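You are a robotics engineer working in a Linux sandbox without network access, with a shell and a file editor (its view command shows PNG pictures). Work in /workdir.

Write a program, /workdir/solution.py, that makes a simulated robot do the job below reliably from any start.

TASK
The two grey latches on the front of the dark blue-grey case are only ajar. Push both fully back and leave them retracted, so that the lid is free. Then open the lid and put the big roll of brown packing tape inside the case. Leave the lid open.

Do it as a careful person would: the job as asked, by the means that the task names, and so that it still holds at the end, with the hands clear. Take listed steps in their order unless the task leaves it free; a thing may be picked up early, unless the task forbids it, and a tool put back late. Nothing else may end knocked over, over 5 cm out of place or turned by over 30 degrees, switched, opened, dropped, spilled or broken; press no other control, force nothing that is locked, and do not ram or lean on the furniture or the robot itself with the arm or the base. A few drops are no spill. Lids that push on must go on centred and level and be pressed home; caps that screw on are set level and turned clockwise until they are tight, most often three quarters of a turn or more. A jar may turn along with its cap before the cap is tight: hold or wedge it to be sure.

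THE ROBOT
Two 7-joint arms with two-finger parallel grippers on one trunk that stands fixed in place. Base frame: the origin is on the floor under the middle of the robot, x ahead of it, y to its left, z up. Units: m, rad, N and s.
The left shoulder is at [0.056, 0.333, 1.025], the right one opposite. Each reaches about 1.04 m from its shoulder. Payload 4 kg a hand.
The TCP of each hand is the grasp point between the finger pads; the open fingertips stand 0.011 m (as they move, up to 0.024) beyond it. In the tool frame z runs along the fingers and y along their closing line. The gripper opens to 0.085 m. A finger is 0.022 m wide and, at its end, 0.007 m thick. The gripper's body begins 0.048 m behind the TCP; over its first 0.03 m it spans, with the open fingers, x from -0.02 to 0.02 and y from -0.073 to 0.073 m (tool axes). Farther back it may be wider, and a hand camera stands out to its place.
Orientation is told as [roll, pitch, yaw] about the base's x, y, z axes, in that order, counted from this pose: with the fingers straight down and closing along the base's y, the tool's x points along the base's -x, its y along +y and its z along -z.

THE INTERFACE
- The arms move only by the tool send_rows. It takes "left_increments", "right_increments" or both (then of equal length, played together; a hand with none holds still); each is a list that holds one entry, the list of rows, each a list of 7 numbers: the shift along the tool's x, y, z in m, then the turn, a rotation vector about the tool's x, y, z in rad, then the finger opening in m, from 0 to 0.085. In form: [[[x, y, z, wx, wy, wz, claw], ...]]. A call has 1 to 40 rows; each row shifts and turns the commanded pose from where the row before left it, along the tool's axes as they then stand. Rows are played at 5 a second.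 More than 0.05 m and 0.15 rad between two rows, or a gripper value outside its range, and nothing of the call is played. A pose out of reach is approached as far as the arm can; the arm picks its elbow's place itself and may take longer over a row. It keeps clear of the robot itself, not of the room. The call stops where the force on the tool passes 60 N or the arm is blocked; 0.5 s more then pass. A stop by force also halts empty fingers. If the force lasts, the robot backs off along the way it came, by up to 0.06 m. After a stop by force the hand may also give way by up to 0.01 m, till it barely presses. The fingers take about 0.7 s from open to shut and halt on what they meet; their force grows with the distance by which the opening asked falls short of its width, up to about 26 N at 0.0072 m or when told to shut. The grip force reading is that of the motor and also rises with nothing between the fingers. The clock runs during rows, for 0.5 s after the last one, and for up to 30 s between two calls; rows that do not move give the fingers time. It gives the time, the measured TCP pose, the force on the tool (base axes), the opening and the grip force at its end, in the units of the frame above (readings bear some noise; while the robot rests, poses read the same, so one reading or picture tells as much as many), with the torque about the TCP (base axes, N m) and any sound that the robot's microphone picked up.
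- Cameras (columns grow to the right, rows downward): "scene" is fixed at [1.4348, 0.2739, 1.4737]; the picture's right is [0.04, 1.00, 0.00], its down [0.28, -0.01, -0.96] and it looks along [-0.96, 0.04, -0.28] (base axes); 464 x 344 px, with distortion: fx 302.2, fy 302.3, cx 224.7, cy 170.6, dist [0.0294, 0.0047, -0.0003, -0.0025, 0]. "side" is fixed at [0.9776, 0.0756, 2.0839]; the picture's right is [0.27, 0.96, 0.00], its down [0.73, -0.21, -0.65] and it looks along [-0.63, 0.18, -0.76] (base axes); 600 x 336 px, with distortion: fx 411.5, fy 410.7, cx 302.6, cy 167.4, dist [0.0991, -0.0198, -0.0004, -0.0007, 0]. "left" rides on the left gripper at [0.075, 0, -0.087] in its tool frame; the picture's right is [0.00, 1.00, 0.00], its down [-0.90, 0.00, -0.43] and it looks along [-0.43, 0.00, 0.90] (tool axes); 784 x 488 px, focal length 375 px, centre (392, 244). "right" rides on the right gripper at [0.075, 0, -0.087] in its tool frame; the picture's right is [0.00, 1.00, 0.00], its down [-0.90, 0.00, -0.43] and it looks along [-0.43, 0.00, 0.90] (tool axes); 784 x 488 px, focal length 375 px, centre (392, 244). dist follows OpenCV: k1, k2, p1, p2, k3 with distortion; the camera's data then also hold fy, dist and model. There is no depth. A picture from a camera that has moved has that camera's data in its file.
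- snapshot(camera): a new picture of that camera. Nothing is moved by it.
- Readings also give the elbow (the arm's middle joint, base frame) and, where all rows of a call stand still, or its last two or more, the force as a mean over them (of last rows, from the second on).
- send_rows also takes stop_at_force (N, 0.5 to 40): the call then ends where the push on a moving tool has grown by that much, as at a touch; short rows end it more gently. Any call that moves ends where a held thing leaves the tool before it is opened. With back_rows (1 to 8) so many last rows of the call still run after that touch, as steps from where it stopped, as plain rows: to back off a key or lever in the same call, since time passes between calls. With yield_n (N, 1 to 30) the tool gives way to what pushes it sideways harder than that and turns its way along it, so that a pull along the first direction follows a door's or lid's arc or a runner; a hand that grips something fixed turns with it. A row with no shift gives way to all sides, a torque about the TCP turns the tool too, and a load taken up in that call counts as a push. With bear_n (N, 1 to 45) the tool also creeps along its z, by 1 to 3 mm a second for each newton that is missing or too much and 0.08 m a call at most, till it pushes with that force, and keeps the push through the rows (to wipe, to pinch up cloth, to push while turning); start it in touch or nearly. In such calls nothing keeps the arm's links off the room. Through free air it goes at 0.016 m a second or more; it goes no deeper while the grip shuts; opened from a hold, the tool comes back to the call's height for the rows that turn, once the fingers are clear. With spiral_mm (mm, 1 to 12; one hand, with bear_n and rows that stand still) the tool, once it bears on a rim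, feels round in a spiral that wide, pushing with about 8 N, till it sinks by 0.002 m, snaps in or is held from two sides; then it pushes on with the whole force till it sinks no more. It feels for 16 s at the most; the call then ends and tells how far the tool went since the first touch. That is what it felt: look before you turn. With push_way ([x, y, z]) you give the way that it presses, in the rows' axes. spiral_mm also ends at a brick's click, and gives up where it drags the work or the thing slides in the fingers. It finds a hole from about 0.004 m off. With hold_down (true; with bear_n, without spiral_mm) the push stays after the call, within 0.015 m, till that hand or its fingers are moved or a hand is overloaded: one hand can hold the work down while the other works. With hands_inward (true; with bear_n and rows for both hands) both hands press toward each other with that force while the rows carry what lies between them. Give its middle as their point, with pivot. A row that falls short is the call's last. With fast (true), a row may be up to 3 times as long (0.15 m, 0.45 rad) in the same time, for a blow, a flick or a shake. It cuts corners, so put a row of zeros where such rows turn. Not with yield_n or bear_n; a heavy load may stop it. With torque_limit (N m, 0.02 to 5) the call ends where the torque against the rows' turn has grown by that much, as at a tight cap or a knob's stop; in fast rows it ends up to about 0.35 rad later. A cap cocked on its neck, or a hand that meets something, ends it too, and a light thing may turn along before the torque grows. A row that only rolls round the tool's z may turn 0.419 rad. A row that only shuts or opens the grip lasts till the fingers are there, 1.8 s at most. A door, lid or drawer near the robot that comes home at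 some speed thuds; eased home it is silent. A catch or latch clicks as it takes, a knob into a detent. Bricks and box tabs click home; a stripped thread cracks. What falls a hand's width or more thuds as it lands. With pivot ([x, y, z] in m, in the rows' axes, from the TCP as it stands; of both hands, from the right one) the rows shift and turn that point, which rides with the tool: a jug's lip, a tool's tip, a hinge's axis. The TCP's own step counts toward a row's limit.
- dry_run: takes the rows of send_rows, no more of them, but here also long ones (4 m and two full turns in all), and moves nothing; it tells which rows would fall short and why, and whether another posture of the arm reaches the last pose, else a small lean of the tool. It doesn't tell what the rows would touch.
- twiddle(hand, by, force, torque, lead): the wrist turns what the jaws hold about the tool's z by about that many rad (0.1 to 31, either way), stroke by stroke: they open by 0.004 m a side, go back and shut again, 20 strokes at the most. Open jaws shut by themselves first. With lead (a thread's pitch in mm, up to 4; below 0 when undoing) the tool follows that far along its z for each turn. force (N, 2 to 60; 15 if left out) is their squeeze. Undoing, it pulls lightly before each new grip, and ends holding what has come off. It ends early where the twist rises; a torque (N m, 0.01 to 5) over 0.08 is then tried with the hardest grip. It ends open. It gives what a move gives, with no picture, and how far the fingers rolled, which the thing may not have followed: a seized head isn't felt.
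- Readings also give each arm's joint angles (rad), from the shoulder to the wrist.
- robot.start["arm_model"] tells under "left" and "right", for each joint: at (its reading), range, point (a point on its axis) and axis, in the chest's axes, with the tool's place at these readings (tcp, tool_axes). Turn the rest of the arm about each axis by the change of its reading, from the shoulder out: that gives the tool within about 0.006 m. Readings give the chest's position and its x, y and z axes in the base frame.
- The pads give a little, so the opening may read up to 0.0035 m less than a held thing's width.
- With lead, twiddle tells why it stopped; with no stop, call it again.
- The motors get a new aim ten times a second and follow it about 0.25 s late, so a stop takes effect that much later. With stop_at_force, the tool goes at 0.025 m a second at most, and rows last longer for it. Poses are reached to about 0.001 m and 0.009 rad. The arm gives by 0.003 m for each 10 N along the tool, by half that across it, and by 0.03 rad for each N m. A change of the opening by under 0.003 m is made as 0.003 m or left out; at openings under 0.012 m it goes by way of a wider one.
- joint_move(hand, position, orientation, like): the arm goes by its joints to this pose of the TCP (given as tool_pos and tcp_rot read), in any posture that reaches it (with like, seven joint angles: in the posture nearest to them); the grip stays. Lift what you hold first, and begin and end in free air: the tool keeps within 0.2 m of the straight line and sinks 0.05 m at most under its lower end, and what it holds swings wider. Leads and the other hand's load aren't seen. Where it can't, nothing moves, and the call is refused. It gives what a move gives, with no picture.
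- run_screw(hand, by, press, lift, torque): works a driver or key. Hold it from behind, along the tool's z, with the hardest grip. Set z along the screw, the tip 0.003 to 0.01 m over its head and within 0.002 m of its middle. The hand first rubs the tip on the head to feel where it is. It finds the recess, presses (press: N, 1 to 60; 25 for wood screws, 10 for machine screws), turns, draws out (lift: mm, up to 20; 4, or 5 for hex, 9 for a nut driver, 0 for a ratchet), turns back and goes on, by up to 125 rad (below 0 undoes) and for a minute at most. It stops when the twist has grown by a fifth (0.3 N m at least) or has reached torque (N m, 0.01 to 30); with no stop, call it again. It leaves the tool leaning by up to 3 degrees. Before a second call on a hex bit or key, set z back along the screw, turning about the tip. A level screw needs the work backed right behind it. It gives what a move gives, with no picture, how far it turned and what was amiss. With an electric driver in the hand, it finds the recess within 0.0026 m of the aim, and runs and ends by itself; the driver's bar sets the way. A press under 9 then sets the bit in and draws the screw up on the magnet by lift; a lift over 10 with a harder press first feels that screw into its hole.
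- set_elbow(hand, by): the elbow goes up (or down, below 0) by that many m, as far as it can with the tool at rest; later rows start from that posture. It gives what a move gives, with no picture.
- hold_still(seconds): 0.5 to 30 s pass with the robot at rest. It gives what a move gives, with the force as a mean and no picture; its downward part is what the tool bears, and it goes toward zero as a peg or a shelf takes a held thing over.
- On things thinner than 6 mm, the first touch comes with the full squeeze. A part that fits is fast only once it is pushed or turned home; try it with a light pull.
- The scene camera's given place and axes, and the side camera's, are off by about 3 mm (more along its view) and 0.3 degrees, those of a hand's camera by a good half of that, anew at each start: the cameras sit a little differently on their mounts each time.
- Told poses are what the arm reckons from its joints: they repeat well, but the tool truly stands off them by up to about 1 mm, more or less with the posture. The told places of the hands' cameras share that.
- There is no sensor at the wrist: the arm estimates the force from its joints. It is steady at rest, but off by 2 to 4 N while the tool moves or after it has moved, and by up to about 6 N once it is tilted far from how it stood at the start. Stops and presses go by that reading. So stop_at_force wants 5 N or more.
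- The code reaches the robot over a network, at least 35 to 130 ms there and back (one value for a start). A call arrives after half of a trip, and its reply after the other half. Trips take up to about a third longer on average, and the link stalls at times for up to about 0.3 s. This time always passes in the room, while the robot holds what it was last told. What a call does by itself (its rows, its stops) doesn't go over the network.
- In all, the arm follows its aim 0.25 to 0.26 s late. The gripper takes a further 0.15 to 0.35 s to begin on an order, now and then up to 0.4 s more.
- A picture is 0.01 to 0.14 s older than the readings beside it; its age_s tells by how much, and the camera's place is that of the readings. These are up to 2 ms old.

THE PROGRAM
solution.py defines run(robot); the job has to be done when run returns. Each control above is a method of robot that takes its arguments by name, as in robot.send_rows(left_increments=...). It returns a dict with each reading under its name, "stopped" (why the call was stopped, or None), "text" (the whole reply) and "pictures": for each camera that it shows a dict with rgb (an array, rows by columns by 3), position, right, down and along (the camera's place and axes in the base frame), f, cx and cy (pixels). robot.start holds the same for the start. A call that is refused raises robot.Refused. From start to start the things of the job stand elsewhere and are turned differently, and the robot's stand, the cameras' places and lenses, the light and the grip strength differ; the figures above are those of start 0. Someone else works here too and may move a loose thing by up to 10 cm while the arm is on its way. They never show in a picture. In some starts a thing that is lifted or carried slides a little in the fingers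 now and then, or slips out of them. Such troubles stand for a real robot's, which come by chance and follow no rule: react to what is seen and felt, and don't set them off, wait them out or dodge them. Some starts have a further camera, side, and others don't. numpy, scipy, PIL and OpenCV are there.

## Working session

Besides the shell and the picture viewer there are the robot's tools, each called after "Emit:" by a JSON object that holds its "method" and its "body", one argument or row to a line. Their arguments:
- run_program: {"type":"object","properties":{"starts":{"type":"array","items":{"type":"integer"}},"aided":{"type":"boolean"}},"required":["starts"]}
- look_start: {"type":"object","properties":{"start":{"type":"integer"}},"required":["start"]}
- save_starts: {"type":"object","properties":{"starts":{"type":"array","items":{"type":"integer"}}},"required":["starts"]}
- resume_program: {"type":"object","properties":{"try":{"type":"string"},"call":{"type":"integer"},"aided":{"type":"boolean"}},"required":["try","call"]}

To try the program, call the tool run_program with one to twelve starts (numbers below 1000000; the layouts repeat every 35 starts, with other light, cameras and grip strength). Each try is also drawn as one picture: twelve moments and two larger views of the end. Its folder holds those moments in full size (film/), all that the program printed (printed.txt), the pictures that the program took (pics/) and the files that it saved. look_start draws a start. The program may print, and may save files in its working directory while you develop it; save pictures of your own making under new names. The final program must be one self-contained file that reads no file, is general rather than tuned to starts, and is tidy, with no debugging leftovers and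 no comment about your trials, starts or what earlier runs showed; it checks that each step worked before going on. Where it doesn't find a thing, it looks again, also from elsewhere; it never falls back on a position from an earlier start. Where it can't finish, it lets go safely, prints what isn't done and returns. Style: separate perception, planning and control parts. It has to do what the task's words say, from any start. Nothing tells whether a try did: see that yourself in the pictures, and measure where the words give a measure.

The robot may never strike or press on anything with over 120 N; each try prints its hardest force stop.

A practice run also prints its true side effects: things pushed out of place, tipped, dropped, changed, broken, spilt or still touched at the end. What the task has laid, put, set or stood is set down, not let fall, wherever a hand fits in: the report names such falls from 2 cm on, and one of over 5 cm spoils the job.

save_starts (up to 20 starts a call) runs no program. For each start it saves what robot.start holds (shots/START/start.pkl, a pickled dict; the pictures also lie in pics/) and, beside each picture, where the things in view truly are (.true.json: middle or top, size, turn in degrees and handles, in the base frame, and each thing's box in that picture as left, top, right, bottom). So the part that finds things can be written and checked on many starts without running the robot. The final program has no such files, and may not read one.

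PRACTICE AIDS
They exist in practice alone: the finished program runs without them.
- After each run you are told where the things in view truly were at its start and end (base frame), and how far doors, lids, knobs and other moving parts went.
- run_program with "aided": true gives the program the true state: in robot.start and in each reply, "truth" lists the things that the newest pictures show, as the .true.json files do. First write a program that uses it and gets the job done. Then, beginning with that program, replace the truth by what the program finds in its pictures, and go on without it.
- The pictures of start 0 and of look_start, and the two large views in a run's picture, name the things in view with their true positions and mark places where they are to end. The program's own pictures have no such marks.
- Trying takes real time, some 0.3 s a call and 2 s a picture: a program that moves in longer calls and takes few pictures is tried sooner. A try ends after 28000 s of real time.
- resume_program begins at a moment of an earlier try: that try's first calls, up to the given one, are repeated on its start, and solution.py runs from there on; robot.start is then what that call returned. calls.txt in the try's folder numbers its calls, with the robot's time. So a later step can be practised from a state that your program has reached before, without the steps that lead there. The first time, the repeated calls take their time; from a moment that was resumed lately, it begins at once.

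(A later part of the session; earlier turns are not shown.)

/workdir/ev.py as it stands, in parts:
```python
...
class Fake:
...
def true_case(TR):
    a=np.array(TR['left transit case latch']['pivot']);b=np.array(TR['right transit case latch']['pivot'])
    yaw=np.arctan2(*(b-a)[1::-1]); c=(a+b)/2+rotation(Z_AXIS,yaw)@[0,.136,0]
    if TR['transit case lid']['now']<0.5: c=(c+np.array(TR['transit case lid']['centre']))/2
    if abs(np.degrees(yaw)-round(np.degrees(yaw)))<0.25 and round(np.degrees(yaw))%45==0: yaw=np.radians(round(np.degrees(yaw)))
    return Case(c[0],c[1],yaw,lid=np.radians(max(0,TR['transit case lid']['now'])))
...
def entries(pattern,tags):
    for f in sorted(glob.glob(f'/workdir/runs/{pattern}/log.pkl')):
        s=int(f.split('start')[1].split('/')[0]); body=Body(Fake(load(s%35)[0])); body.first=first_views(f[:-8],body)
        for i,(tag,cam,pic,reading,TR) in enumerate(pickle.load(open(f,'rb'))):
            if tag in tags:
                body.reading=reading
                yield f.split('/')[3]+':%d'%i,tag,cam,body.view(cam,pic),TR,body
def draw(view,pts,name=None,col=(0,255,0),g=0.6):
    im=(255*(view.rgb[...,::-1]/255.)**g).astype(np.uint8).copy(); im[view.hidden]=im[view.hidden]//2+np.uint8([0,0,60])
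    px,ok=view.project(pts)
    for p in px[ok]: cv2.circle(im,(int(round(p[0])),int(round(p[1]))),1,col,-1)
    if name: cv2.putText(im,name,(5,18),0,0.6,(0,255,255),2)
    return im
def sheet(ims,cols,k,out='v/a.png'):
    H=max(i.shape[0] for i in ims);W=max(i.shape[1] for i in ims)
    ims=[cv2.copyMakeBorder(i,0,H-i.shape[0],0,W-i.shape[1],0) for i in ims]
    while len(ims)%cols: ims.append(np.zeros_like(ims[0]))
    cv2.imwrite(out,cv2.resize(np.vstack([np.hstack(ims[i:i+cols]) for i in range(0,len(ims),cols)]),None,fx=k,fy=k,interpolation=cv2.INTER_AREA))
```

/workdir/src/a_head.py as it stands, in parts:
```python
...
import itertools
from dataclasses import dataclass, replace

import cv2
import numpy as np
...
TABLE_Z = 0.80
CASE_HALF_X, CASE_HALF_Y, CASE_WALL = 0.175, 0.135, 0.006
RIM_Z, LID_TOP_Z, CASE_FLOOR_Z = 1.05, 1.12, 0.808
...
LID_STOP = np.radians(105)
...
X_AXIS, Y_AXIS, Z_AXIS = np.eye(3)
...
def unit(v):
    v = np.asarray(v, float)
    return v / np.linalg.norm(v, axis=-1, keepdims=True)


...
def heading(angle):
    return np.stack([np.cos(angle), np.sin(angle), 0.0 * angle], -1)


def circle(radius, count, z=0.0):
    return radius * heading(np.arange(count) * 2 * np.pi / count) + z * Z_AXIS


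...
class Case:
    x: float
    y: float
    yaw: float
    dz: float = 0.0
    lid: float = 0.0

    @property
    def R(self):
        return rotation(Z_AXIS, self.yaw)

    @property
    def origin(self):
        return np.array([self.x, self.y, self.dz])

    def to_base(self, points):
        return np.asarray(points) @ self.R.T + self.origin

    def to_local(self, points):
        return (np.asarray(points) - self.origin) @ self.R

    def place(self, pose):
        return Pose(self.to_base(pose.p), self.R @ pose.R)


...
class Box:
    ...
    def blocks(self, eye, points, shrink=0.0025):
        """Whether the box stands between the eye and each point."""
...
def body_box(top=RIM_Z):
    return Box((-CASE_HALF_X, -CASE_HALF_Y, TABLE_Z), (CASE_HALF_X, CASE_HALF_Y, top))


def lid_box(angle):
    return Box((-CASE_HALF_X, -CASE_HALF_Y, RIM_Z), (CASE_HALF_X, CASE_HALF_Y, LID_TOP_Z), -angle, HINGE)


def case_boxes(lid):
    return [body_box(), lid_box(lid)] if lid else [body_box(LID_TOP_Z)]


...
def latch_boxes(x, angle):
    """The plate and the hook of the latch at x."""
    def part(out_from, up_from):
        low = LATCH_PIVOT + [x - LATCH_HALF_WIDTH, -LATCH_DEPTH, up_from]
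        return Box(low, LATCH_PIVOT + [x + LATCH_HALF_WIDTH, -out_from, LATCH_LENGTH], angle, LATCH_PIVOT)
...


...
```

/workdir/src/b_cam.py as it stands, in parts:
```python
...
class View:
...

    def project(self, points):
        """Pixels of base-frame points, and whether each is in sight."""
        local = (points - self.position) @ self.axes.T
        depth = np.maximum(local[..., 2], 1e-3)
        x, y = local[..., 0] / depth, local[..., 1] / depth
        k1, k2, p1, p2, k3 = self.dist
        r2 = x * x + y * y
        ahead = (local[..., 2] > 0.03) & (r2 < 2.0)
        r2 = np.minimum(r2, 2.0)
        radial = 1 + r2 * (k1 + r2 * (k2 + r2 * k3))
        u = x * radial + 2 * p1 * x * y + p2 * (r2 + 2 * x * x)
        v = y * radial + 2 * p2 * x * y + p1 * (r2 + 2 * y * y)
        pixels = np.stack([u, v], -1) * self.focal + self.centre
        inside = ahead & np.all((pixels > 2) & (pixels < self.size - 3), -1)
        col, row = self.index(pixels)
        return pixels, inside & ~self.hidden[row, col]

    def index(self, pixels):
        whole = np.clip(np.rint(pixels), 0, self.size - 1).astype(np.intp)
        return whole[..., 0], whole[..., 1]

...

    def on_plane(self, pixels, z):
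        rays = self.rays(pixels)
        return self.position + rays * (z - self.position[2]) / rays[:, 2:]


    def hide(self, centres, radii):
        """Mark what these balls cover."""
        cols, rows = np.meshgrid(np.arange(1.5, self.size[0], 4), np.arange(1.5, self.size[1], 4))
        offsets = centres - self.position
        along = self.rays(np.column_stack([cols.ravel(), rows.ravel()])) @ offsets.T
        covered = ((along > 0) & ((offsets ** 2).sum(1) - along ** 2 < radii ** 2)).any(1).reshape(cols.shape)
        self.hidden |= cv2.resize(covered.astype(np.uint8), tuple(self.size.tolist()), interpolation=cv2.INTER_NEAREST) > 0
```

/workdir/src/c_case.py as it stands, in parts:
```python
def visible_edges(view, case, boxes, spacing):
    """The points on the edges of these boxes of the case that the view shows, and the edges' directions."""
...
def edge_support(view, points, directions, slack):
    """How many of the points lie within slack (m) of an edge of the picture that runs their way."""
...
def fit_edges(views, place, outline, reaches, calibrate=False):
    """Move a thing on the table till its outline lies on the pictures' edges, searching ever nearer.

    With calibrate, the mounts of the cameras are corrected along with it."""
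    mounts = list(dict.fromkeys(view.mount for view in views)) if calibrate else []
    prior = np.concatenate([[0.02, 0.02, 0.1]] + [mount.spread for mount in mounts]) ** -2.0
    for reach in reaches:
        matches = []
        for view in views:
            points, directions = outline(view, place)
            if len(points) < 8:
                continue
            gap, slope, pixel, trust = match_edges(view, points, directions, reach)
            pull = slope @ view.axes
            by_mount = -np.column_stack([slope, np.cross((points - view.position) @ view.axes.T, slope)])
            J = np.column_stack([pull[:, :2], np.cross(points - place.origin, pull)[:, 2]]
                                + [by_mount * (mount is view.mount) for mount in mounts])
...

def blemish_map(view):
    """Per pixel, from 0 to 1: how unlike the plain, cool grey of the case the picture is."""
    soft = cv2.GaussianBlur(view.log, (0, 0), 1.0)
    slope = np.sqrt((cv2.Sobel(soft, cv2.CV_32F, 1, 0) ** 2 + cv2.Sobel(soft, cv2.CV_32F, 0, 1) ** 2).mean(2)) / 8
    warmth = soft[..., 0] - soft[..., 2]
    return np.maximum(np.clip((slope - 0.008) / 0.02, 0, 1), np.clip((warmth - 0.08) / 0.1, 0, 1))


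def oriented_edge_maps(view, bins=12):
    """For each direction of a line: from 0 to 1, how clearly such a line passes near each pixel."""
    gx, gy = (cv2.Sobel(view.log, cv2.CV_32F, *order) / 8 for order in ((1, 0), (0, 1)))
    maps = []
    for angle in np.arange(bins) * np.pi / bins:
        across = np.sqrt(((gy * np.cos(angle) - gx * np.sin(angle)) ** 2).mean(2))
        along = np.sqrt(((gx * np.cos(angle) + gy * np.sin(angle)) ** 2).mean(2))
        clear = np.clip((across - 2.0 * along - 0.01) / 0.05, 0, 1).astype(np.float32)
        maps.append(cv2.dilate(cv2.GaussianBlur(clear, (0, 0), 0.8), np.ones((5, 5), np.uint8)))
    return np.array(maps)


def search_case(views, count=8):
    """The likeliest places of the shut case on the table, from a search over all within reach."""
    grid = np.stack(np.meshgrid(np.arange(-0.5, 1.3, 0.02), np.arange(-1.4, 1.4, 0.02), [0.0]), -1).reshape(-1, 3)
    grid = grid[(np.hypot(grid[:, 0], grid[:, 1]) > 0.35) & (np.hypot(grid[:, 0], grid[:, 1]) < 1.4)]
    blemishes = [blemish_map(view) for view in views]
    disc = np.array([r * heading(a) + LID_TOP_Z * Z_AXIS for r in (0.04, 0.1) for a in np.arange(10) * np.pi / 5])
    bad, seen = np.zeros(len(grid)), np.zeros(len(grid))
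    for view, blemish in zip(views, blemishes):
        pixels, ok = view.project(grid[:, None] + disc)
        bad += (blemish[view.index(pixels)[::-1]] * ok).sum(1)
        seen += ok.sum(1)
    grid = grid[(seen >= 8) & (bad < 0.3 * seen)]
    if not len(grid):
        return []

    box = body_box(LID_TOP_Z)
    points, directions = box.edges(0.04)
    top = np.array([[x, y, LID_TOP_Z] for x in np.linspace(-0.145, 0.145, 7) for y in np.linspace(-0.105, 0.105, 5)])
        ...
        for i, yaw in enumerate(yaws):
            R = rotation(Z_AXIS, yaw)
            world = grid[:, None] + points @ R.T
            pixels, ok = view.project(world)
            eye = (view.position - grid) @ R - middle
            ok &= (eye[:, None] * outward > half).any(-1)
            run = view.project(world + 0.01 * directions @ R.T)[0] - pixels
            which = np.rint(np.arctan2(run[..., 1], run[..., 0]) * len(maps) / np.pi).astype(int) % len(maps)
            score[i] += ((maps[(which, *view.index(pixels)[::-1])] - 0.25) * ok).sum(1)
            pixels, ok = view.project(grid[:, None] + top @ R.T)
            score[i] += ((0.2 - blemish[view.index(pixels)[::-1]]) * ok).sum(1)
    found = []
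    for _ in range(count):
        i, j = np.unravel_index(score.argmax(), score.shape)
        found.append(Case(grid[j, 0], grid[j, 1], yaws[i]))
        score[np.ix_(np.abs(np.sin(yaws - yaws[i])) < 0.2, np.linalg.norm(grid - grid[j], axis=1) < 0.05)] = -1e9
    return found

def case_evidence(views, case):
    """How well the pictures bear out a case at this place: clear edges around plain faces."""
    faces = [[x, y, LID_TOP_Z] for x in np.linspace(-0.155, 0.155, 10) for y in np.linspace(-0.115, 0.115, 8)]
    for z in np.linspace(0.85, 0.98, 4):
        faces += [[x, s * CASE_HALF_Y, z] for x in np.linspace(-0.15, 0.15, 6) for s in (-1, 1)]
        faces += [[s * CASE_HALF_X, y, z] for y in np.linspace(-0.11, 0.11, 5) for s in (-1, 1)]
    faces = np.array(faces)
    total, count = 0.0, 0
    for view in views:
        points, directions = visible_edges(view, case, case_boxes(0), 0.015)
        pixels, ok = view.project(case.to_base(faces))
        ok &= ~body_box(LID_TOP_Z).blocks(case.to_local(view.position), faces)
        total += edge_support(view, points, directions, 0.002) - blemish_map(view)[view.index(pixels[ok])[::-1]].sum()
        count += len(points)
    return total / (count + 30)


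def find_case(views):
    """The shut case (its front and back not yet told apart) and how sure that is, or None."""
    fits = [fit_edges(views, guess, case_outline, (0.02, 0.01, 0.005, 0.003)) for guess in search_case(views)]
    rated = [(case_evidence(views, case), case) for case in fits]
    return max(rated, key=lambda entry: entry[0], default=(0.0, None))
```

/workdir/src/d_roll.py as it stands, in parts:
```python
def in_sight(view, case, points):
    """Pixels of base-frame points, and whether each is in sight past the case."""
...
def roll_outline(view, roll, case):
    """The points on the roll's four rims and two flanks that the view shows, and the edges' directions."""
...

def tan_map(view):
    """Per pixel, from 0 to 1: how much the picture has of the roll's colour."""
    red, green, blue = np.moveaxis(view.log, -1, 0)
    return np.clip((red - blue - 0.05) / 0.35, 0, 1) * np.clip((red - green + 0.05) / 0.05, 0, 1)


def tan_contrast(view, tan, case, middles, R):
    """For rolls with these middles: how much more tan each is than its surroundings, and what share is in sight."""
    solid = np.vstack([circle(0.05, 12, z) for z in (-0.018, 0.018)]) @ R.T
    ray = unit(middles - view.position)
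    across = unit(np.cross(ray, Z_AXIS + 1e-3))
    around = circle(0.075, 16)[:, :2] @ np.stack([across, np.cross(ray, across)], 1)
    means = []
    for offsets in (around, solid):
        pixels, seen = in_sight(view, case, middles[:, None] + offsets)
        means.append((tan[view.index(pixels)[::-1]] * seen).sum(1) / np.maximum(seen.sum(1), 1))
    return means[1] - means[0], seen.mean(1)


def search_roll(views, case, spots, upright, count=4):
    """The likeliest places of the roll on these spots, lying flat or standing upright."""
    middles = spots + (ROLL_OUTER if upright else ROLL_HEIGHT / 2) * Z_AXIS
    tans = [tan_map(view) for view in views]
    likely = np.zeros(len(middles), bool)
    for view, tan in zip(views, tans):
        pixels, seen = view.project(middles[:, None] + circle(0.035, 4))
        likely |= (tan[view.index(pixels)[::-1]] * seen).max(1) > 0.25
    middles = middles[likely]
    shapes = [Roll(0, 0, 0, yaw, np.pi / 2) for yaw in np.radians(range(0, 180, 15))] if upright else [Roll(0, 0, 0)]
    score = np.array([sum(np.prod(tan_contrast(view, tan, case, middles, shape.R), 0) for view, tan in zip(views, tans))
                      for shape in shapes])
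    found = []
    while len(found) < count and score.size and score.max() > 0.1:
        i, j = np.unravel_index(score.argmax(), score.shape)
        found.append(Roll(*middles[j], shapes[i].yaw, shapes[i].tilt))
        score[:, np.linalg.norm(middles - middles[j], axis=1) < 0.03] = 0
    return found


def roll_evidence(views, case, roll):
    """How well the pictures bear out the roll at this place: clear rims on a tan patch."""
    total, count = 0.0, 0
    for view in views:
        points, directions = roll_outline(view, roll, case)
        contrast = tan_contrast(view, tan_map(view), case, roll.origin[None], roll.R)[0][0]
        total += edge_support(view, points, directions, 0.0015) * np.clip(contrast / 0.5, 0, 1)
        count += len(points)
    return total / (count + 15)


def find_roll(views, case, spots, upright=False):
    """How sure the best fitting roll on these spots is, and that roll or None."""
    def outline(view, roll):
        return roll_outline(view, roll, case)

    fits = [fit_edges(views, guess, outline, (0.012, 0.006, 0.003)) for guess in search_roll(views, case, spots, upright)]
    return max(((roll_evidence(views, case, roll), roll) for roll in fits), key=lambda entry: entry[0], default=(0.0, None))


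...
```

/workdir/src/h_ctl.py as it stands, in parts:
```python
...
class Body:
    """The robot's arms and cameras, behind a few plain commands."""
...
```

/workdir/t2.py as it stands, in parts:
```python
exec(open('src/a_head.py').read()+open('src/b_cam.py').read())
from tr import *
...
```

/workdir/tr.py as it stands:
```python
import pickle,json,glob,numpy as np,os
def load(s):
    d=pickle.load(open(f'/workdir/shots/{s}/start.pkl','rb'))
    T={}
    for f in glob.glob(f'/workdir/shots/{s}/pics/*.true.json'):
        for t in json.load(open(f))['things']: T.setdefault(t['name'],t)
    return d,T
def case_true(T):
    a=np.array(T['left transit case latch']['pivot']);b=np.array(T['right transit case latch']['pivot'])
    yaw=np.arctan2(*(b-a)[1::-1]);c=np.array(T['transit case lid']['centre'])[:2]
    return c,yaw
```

```bash
cd /workdir && for f in runs/012*/printed.txt runs/015*/printed.txt runs/016*/printed.txt; do grep -E "hop|REFUSED" $f | grep -v "dq 0\.[01]" | cut -c1-500 | sed "s|^|$f |"; done; head -40 runs/016_start21/calls.txt | cut -c1-200; python3 - <<'E'
import pickle
L=pickle.load(open('runs/016_start21/log.pkl','rb'))
for i in (0,2,12): print(L[i][0], L[i][3]['text'][:1800],'\n-----')
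E
```

```text
runs/012_start14/printed.txt  hop right True dq 2.80 None
runs/015_start14/printed.txt  hop right False dq 2.04 None
runs/015_start14/printed.txt  hop right False dq 1.32 None
1 8.6 s joint_move
2 10.8 s joint_move
3 11.7 s send_rows
4 11.8 s snapshot
5 14.4 s send_rows
6 22.3 s joint_move
7 23.2 s send_rows
8 23.3 s snapshot
9 24.4 s send_rows
10 30.2 s send_rows
11 31.7 s send_rows
12 31.8 s snapshot
13 35.7 s joint_move
14 36.6 s send_rows
15 36.7 s snapshot
16 37.8 s send_rows
17 43.6 s send_rows
18 45.3 s send_rows
19 45.4 s snapshot
20 60.8 s joint_move
21 65.0 s joint_move
22 68.8 s joint_move
23 71.4 s joint_move
24 73.9 s joint_move
25 74.7 s send_rows
26 74.9 s snapshot
27 76.7 s send_rows
28 79.1 s send_rows
29 84.5 s send_rows
30 84.7 s snapshot
31 86.3 s send_rows
32 88.8 s send_rows
33 88.9 s snapshot
34 92.5 s send_rows
35 94.5 s send_rows
36 94.7 s snapshot
37 94.8 s snapshot
38 95.0 s snapshot
39 102.0 s joint_move
40 105.9 s joint_move
look t: 11.7
left_tool_pos: [0.0085, 0.6255, 1.2249]
left_tcp_rot: [0.001, 0.002, -3.142]
left_ft_force: [-0.1, 1.6, -1.8]
left_moment: [-0.12, -0.25, 0.03]
left_width: 0.0852
left_grasp_force: 0.0
left_joint angles: [-0.817, -0.04, 0.895, 1.309, 0.031, 1.859, 1.719]
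left_elbow: [0.046, 0.3269, 1.4449]
right_tool_pos: [0.4175, -0.4801, 1.2764]
right_tcp_rot: [-0.092, -0.689, 0.323]
right_ft_force: [-0.9, 0.5, 1.8]
right_moment: [-0.1, 0.03, -0.05]
right_width: 0.0852
right_grasp_force: 0.0
right_joint angles: [-0.536, -0.154, 0.248, 1.485, -0.527, 1.396, -2.079]
right_elbow: [0.0029, -0.3029, 1.4411]
right joints allow a turn about the tool's z of: [1.047, -6.283]
chest position: [-0.0001, 0.0001, 1.0249]
chest axes: [[1.0, 0.0, 0.0], [0.0, 1.0, 0.0], [0.0, 0.0, 1.0]] 
-----
latchleft t: 31.7
left_tool_pos: [0.0077, 0.6255, 1.2251]
left_tcp_rot: [0.001, 0.002, -3.142]
left_ft_force: [-0.3, 0.1, -0.9]
left_moment: [0.23, -0.21, -0.15]
left_width: 0.0852
left_grasp_force: 0.0
left_joint angles: [-0.819, -0.04, 0.895, 1.309, 0.031, 1.859, 1.723]
left_elbow: [0.046, 0.3269, 1.4449]
right_tool_pos: [0.4892, -0.4229, 1.1269]
right_tcp_rot: [-1.044, 0.009, 2.358]
right_ft_force: [-2.4, 0.2, 2.2]
right_moment: [-0.21, 0.08, -0.29]
right_width: 0.0
right_grasp_force: 27.9
right_joint angles: [-1.312, 0.276, -0.557, 1.836, -0.969, 1.255, 0.41]
right_elbow: [0.0821, -0.439, 1.4308]
right joints allow a turn about the tool's z of: [3.491, -4.712]
chest position: [-0.0001, 0.0001, 1.0249]
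chest axes: [[1.0, 0.0, 0.0], [0.0, 1.0, 0.0], [0.0, 0.0, 1.0]] 
-----
over t: 129.7
left_tool_pos: [0.0075, 0.6253, 1.2244]
left_tcp_rot: [0.0, 0.002, 3.14]
left_ft_force: [0.0, -0.5, 0.0]
left_moment: [0.19, 0.02, -0.02]
left_width: 0.0852
left_grasp_force: 0.0
left_joint angles: [-1.056, -0.028, 0.677, 1.307, 0.016, 1.857, 1.74]
left_elbow: [0.05, 0.3269, 1.446]
right_tool_pos: [0.7445, -0.3292, 1.1507]
right_tcp_rot: [-0.328, -0.571, 0.744]
right_ft_force: [-0.5, -0.3, -0.7]
right_moment: [-0.03, -0.08, 0.02]
right_width: 0.0208
right_grasp_force: 38.5
right_joint angles: [0.185, 0.475, 0.452, 1.136, -0.492, 0.983, -2.183]
right_elbow: [0.2519, -0.3, 1.3981]
right joints allow a turn about the tool's z of: [1.047, -5.934]
chest position: [-0.0001, 0.0001, 1.0249]
chest axes: [[1.0, 0.0, 0.0], [0.0, 1.0, 0.0], [0.0, 0.0, 1.0]] 
-----
```

```bash
cd /workdir && python3 - <<'E'
s=open('src/c_case.py').read()
a=s.index('def case_evidence')
s=s[:a]+'''def case_evidence(views, case):
    """How well the pictures bear out a case at this place: clear edges around plain faces."""
    faces = [] if case.lid else [[x, y, LID_TOP_Z] for x in np.linspace(-0.155, 0.155, 10) for y in np.linspace(-0.115, 0.115, 8)]
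    for z in np.linspace(0.85, 0.98, 4):
        faces += [[x, s * CASE_HALF_Y, z] for x in np.linspace(-0.15, 0.15, 6) for s in (-1, 1)]
        faces += [[s * CASE_HALF_X, y, z] for y in np.linspace(-0.11, 0.11, 5) for s in (-1, 1)]
    faces, boxes = np.array(faces), case_boxes(case.lid)
    total, count = 0.0, 0
    for view in views:
        points, directions = visible_edges(view, case, boxes, 0.015)
        pixels, ok = view.project(case.to_base(faces))
        ok &= ~np.any([box.blocks(case.to_local(view.position), faces) for box in boxes], 0)
        total += edge_support(view, points, directions, 0.002) - view.blemishes[view.index(pixels[ok])].sum()
        count += len(points)
    return total / (count + 30)


def best_case(views, guesses, reach):
    """How sure the best fitting of these cases is, and that case (None if there are no guesses)."""
    fits = [fit_edges(views, guess, case_outline, reach / np.array([1, 2, 4, 8])) for guess in guesses]
    return max(((case_evidence(views, case), case) for case in fits), key=lambda entry: entry[0], default=(0.0, None))


def places_around(case):
    shifts = itertools.product(np.linspace(-0.09, 0.09, 5), repeat=2)
    return [replace(case, x=case.x + dx, y=case.y + dy) for dx, dy in shifts]


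def likeliest_angle(views, case, angles, boxes_at, spacing, slack):
    """The angle of a moving part at which the pictures bear its edges out best, and how well they do."""
    shares = []
    for angle in angles:
        at, boxes = boxes_at(angle)
        outlines = [visible_edges(view, at, boxes, spacing) for view in views]
        support = sum(edge_support(view, *outline, slack) for view, outline in zip(views, outlines))
        shares.append(support / (sum(len(points) for points, _ in outlines) + 20))
    return angles[np.argmax(shares)], max(shares)


def latch_angle(view, case, x):
    """How far the latch at x stands back, or None if it is not seen there."""
    angle, share = likeliest_angle([view], case, np.radians(np.arange(0, 86, 5)),
                                   lambda a: (case, latch_boxes(x, a)), 0.002, 0.0015)
    return angle if share > 0.5 else None


def lid_angle(views, case):
    return likeliest_angle(views, case, np.linspace(0, LID_STOP, 8),
                           lambda a: (replace(case, lid=a), [lid_box(a)]), 0.01, 0.004)[0]
'''
s=s.replace("def likeliest_angle(views, case, angles,","def likeliest_angle(views, angles,").replace("likeliest_angle([view], case, ","likeliest_angle([view], ").replace("likeliest_angle(views, case, np","likeliest_angle(views, np")
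a=s.index('def blemish_map'); b=s.index('def oriented_edge_maps')
s=s[:a]+s[b:]
s=s.replace("    blemishes = [blemish_map(view) for view in views]\n","")
s=s.replace("for view, blemish in zip(views, blemishes):","for view in views:")
s=s.replace("blemish[view.index(pixels)[::-1]]","view.blemishes[view.index(pixels)]").replace("*view.index(pixels)[::-1])","*view.index(pixels))")
s=s.replace("    disc = np.array([r * heading(a) + LID_TOP_Z * Z_AXIS for r in (0.04, 0.1) for a in np.arange(10) * np.pi / 5])","    disc = np.vstack([circle(radius, 10, LID_TOP_Z) for radius in (0.04, 0.1)])")
s=s.replace('''    grid = np.stack(np.meshgrid(np.arange(-0.5, 1.3, 0.02), np.arange(-1.4, 1.4, 0.02), [0.0]), -1).reshape(-1, 3)
    grid = grid[(np.hypot(grid[:, 0], grid[:, 1]) > 0.35) & (np.hypot(grid[:, 0], grid[:, 1]) < 1.4)]
''','''    grid = grid_within_reach(0.02, 0.35, 0.0)
''')
s=s.replace('def search_case(','''def grid_within_reach(step, least_distance, z):
    grid = np.stack(np.meshgrid(np.arange(-0.5, 1.3, step), np.arange(-1.4, 1.4, step), [z]), -1).reshape(-1, 3)
    distance = np.hypot(grid[:, 0], grid[:, 1])
    return grid[(distance > least_distance) & (distance < 1.4)]


def search_case(''')
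s=s.replace('"""The likeliest places of the shut case on the table, from a search over all within reach."""','"""The likeliest places of the shut case on the table; its front and back are not told apart."""')
open('src/c_case.py','w').write(s)

s=open('src/b_cam.py').read()
s=s.replace('''        col, row = self.index(pixels)
        return pixels, inside & ~self.hidden[row, col]
''','''        return pixels, inside & ~self.hidden[self.index(pixels)]
''').replace("return whole[..., 0], whole[..., 1]","return whole[..., 1], whole[..., 0]")
a=s.index('    def on_plane'); b=s.index('    def hide')
s=s[:a]+s[b:]
s=s.replace('''    def project(self''','''    @cached_property
    def blemishes(self):
        """Per pixel, from 0 to 1: how unlike the plain, cool grey of the case the picture is."""
        soft = cv2.GaussianBlur(self.log, (0, 0), 1.0)
        slope = np.sqrt((cv2.Sobel(soft, cv2.CV_32F, 1, 0) ** 2 + cv2.Sobel(soft, cv2.CV_32F, 0, 1) ** 2).mean(2)) / 8
        warmth = soft[..., 0] - soft[..., 2]
        return np.maximum(np.clip((slope - 0.008) / 0.02, 0, 1), np.clip((warmth - 0.08) / 0.1, 0, 1))

    @cached_property
    def tan(self):
        """Per pixel, from 0 to 1: how much the picture has of the colour of packing tape."""
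        red, green, blue = np.moveaxis(self.log, -1, 0)
        return np.clip((red - blue - 0.05) / 0.35, 0, 1) * np.clip((red - green + 0.05) / 0.05, 0, 1)

    def project(self''')
open('src/b_cam.py','w').write(s)

s=open('src/a_head.py').read()
s=s.replace("from dataclasses import dataclass, replace\n","from dataclasses import dataclass, replace\nfrom functools import cached_property\n")
s=s.replace("    dz: float = 0.0\n","").replace("[self.x, self.y, self.dz]","[self.x, self.y, 0.0]")
open('src/a_head.py','w').write(s)

s=open('src/d_roll.py').read()
a=s.index('def tan_map'); b=s.index('def tan_contrast')
s=s[:a]+s[b:]
s=s.replace("tan_contrast(view, tan, case","tan_contrast(view, case").replace("tan_contrast(view, tan_map(view), case","tan_contrast(view, case")
s=s.replace("tan[view.index(pixels)[::-1]]","view.tan[view.index(pixels)]").replace("    tans = [tan_map(view) for view in views]\n","").replace("for view, tan in zip(views, tans)","for view in views")
a=s.index('def find_roll')
s=s[:a]+'''def find_roll(views, case, near=None, upright=False):
    """The roll on the table (within a hand's width of near, if that is given), or None."""
    def outline(view, roll):
        return roll_outline(view, roll, case)

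    spots = grid_within_reach(0.01, 0.2, TABLE_Z)
    spots = spots[body_box().distance(case.to_local(spots + 0.05 * Z_AXIS)) > 0.015]
    if near:
        spots = spots[np.linalg.norm(spots - near.origin, axis=1) < 0.15]
    fits = [fit_edges(views, guess, outline, (0.012, 0.006, 0.003)) for guess in search_roll(views, case, spots, upright)]
    evidence = [max(roll_evidence(some, case, roll) for some in [views] + [[view] for view in views]) for roll in fits]
    return fits[np.argmax(evidence)] if max(evidence, default=0) > 0.6 else None


def roll_is_inside(views, case):
    """Whether a good part of the roll shows low down in the open case, where nothing else is tan."""
    step = 0.008
    grid = case.to_base([[x, y, CASE_FLOOR_Z + 0.03] for x in np.arange(-0.16, 0.161, step) for y in np.arange(-0.12, 0.121, step)])
    for view in views:
        pixels, seen = in_sight(view, case, grid)
        if (view.tan[view.index(pixels[seen])] > 0.4).sum() * step ** 2 > 0.002:
            return True
    return False


def clutter(views, case, roll):
    """Spots on the table's plane that show colour instead of its grey: other things, or the floor past its edge."""
    spots = grid_within_reach(0.01, 0.2, TABLE_Z + 0.01)
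    spots = spots[np.linalg.norm(spots - roll.origin, axis=1) < 0.8]
    busy = np.zeros(len(spots), bool)
    for view in views:
        pixels, seen = in_sight(view, case, spots)
        red, green, blue = view.log[view.index(pixels)].T
        past_roll = np.linalg.norm(np.cross(unit(spots - view.position), roll.origin - view.position), axis=1) > 0.075
        busy |= seen & ((green - np.maximum(red, blue) > 0.15) | (past_roll & (view.tan[view.index(pixels)] > 0.5)))
    return spots[busy]
'''
open('src/d_roll.py','w').write(s)
E
cat > r4.py <<'E'
exec(open('ev.py').read())
ims=[]
for name,tag,cam,v,TR,body in entries('01[256]*',('rollready','rollleft','L','open','over')):
    case=true_case(TR); tr=np.array(TR['packing tape roll']['centre'])
    inside=body_box().distance(case.to_local(tr))<0
    r=find_roll([v],case); ins=roll_is_inside([v],case)
    if ins!=inside or (r is None)!=(inside or tag in('over','rollleft')) or (r and np.linalg.norm(r.origin-tr)>0.012): print(name,tag,cam,'in' if inside else 'out',ins,r and ((r.origin-tr)*1e3).round(0))
for s in range(0,35,3):
    d,T=load(s); b=Body(Fake(d)); c,yaw=case_true(T); case=Case(*c,yaw)
    vs=[b.view(c,d['pictures'][c]) for c in ('scene','side')]
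    r=find_roll(vs,case); cl=clutter(vs,case,r)
    ims.append(draw(vs[1],cl,str(s),g=0.8))
sheet(ims,3,0.8)
E
python3 r4.py
```

```text
012_start14:13 over right out False [ 1. -2.  0.]
012_start21:12 over right out False [-4. -1.  0.]
012_start28:12 over right out False [-1.  1.  0.]
012_start7:13 over left out True None
015_start14:13 over right out True None
015_start14:15 L side in False None
016_start21:13 rollleft right in False None
016_start34:12 over right out True None
```

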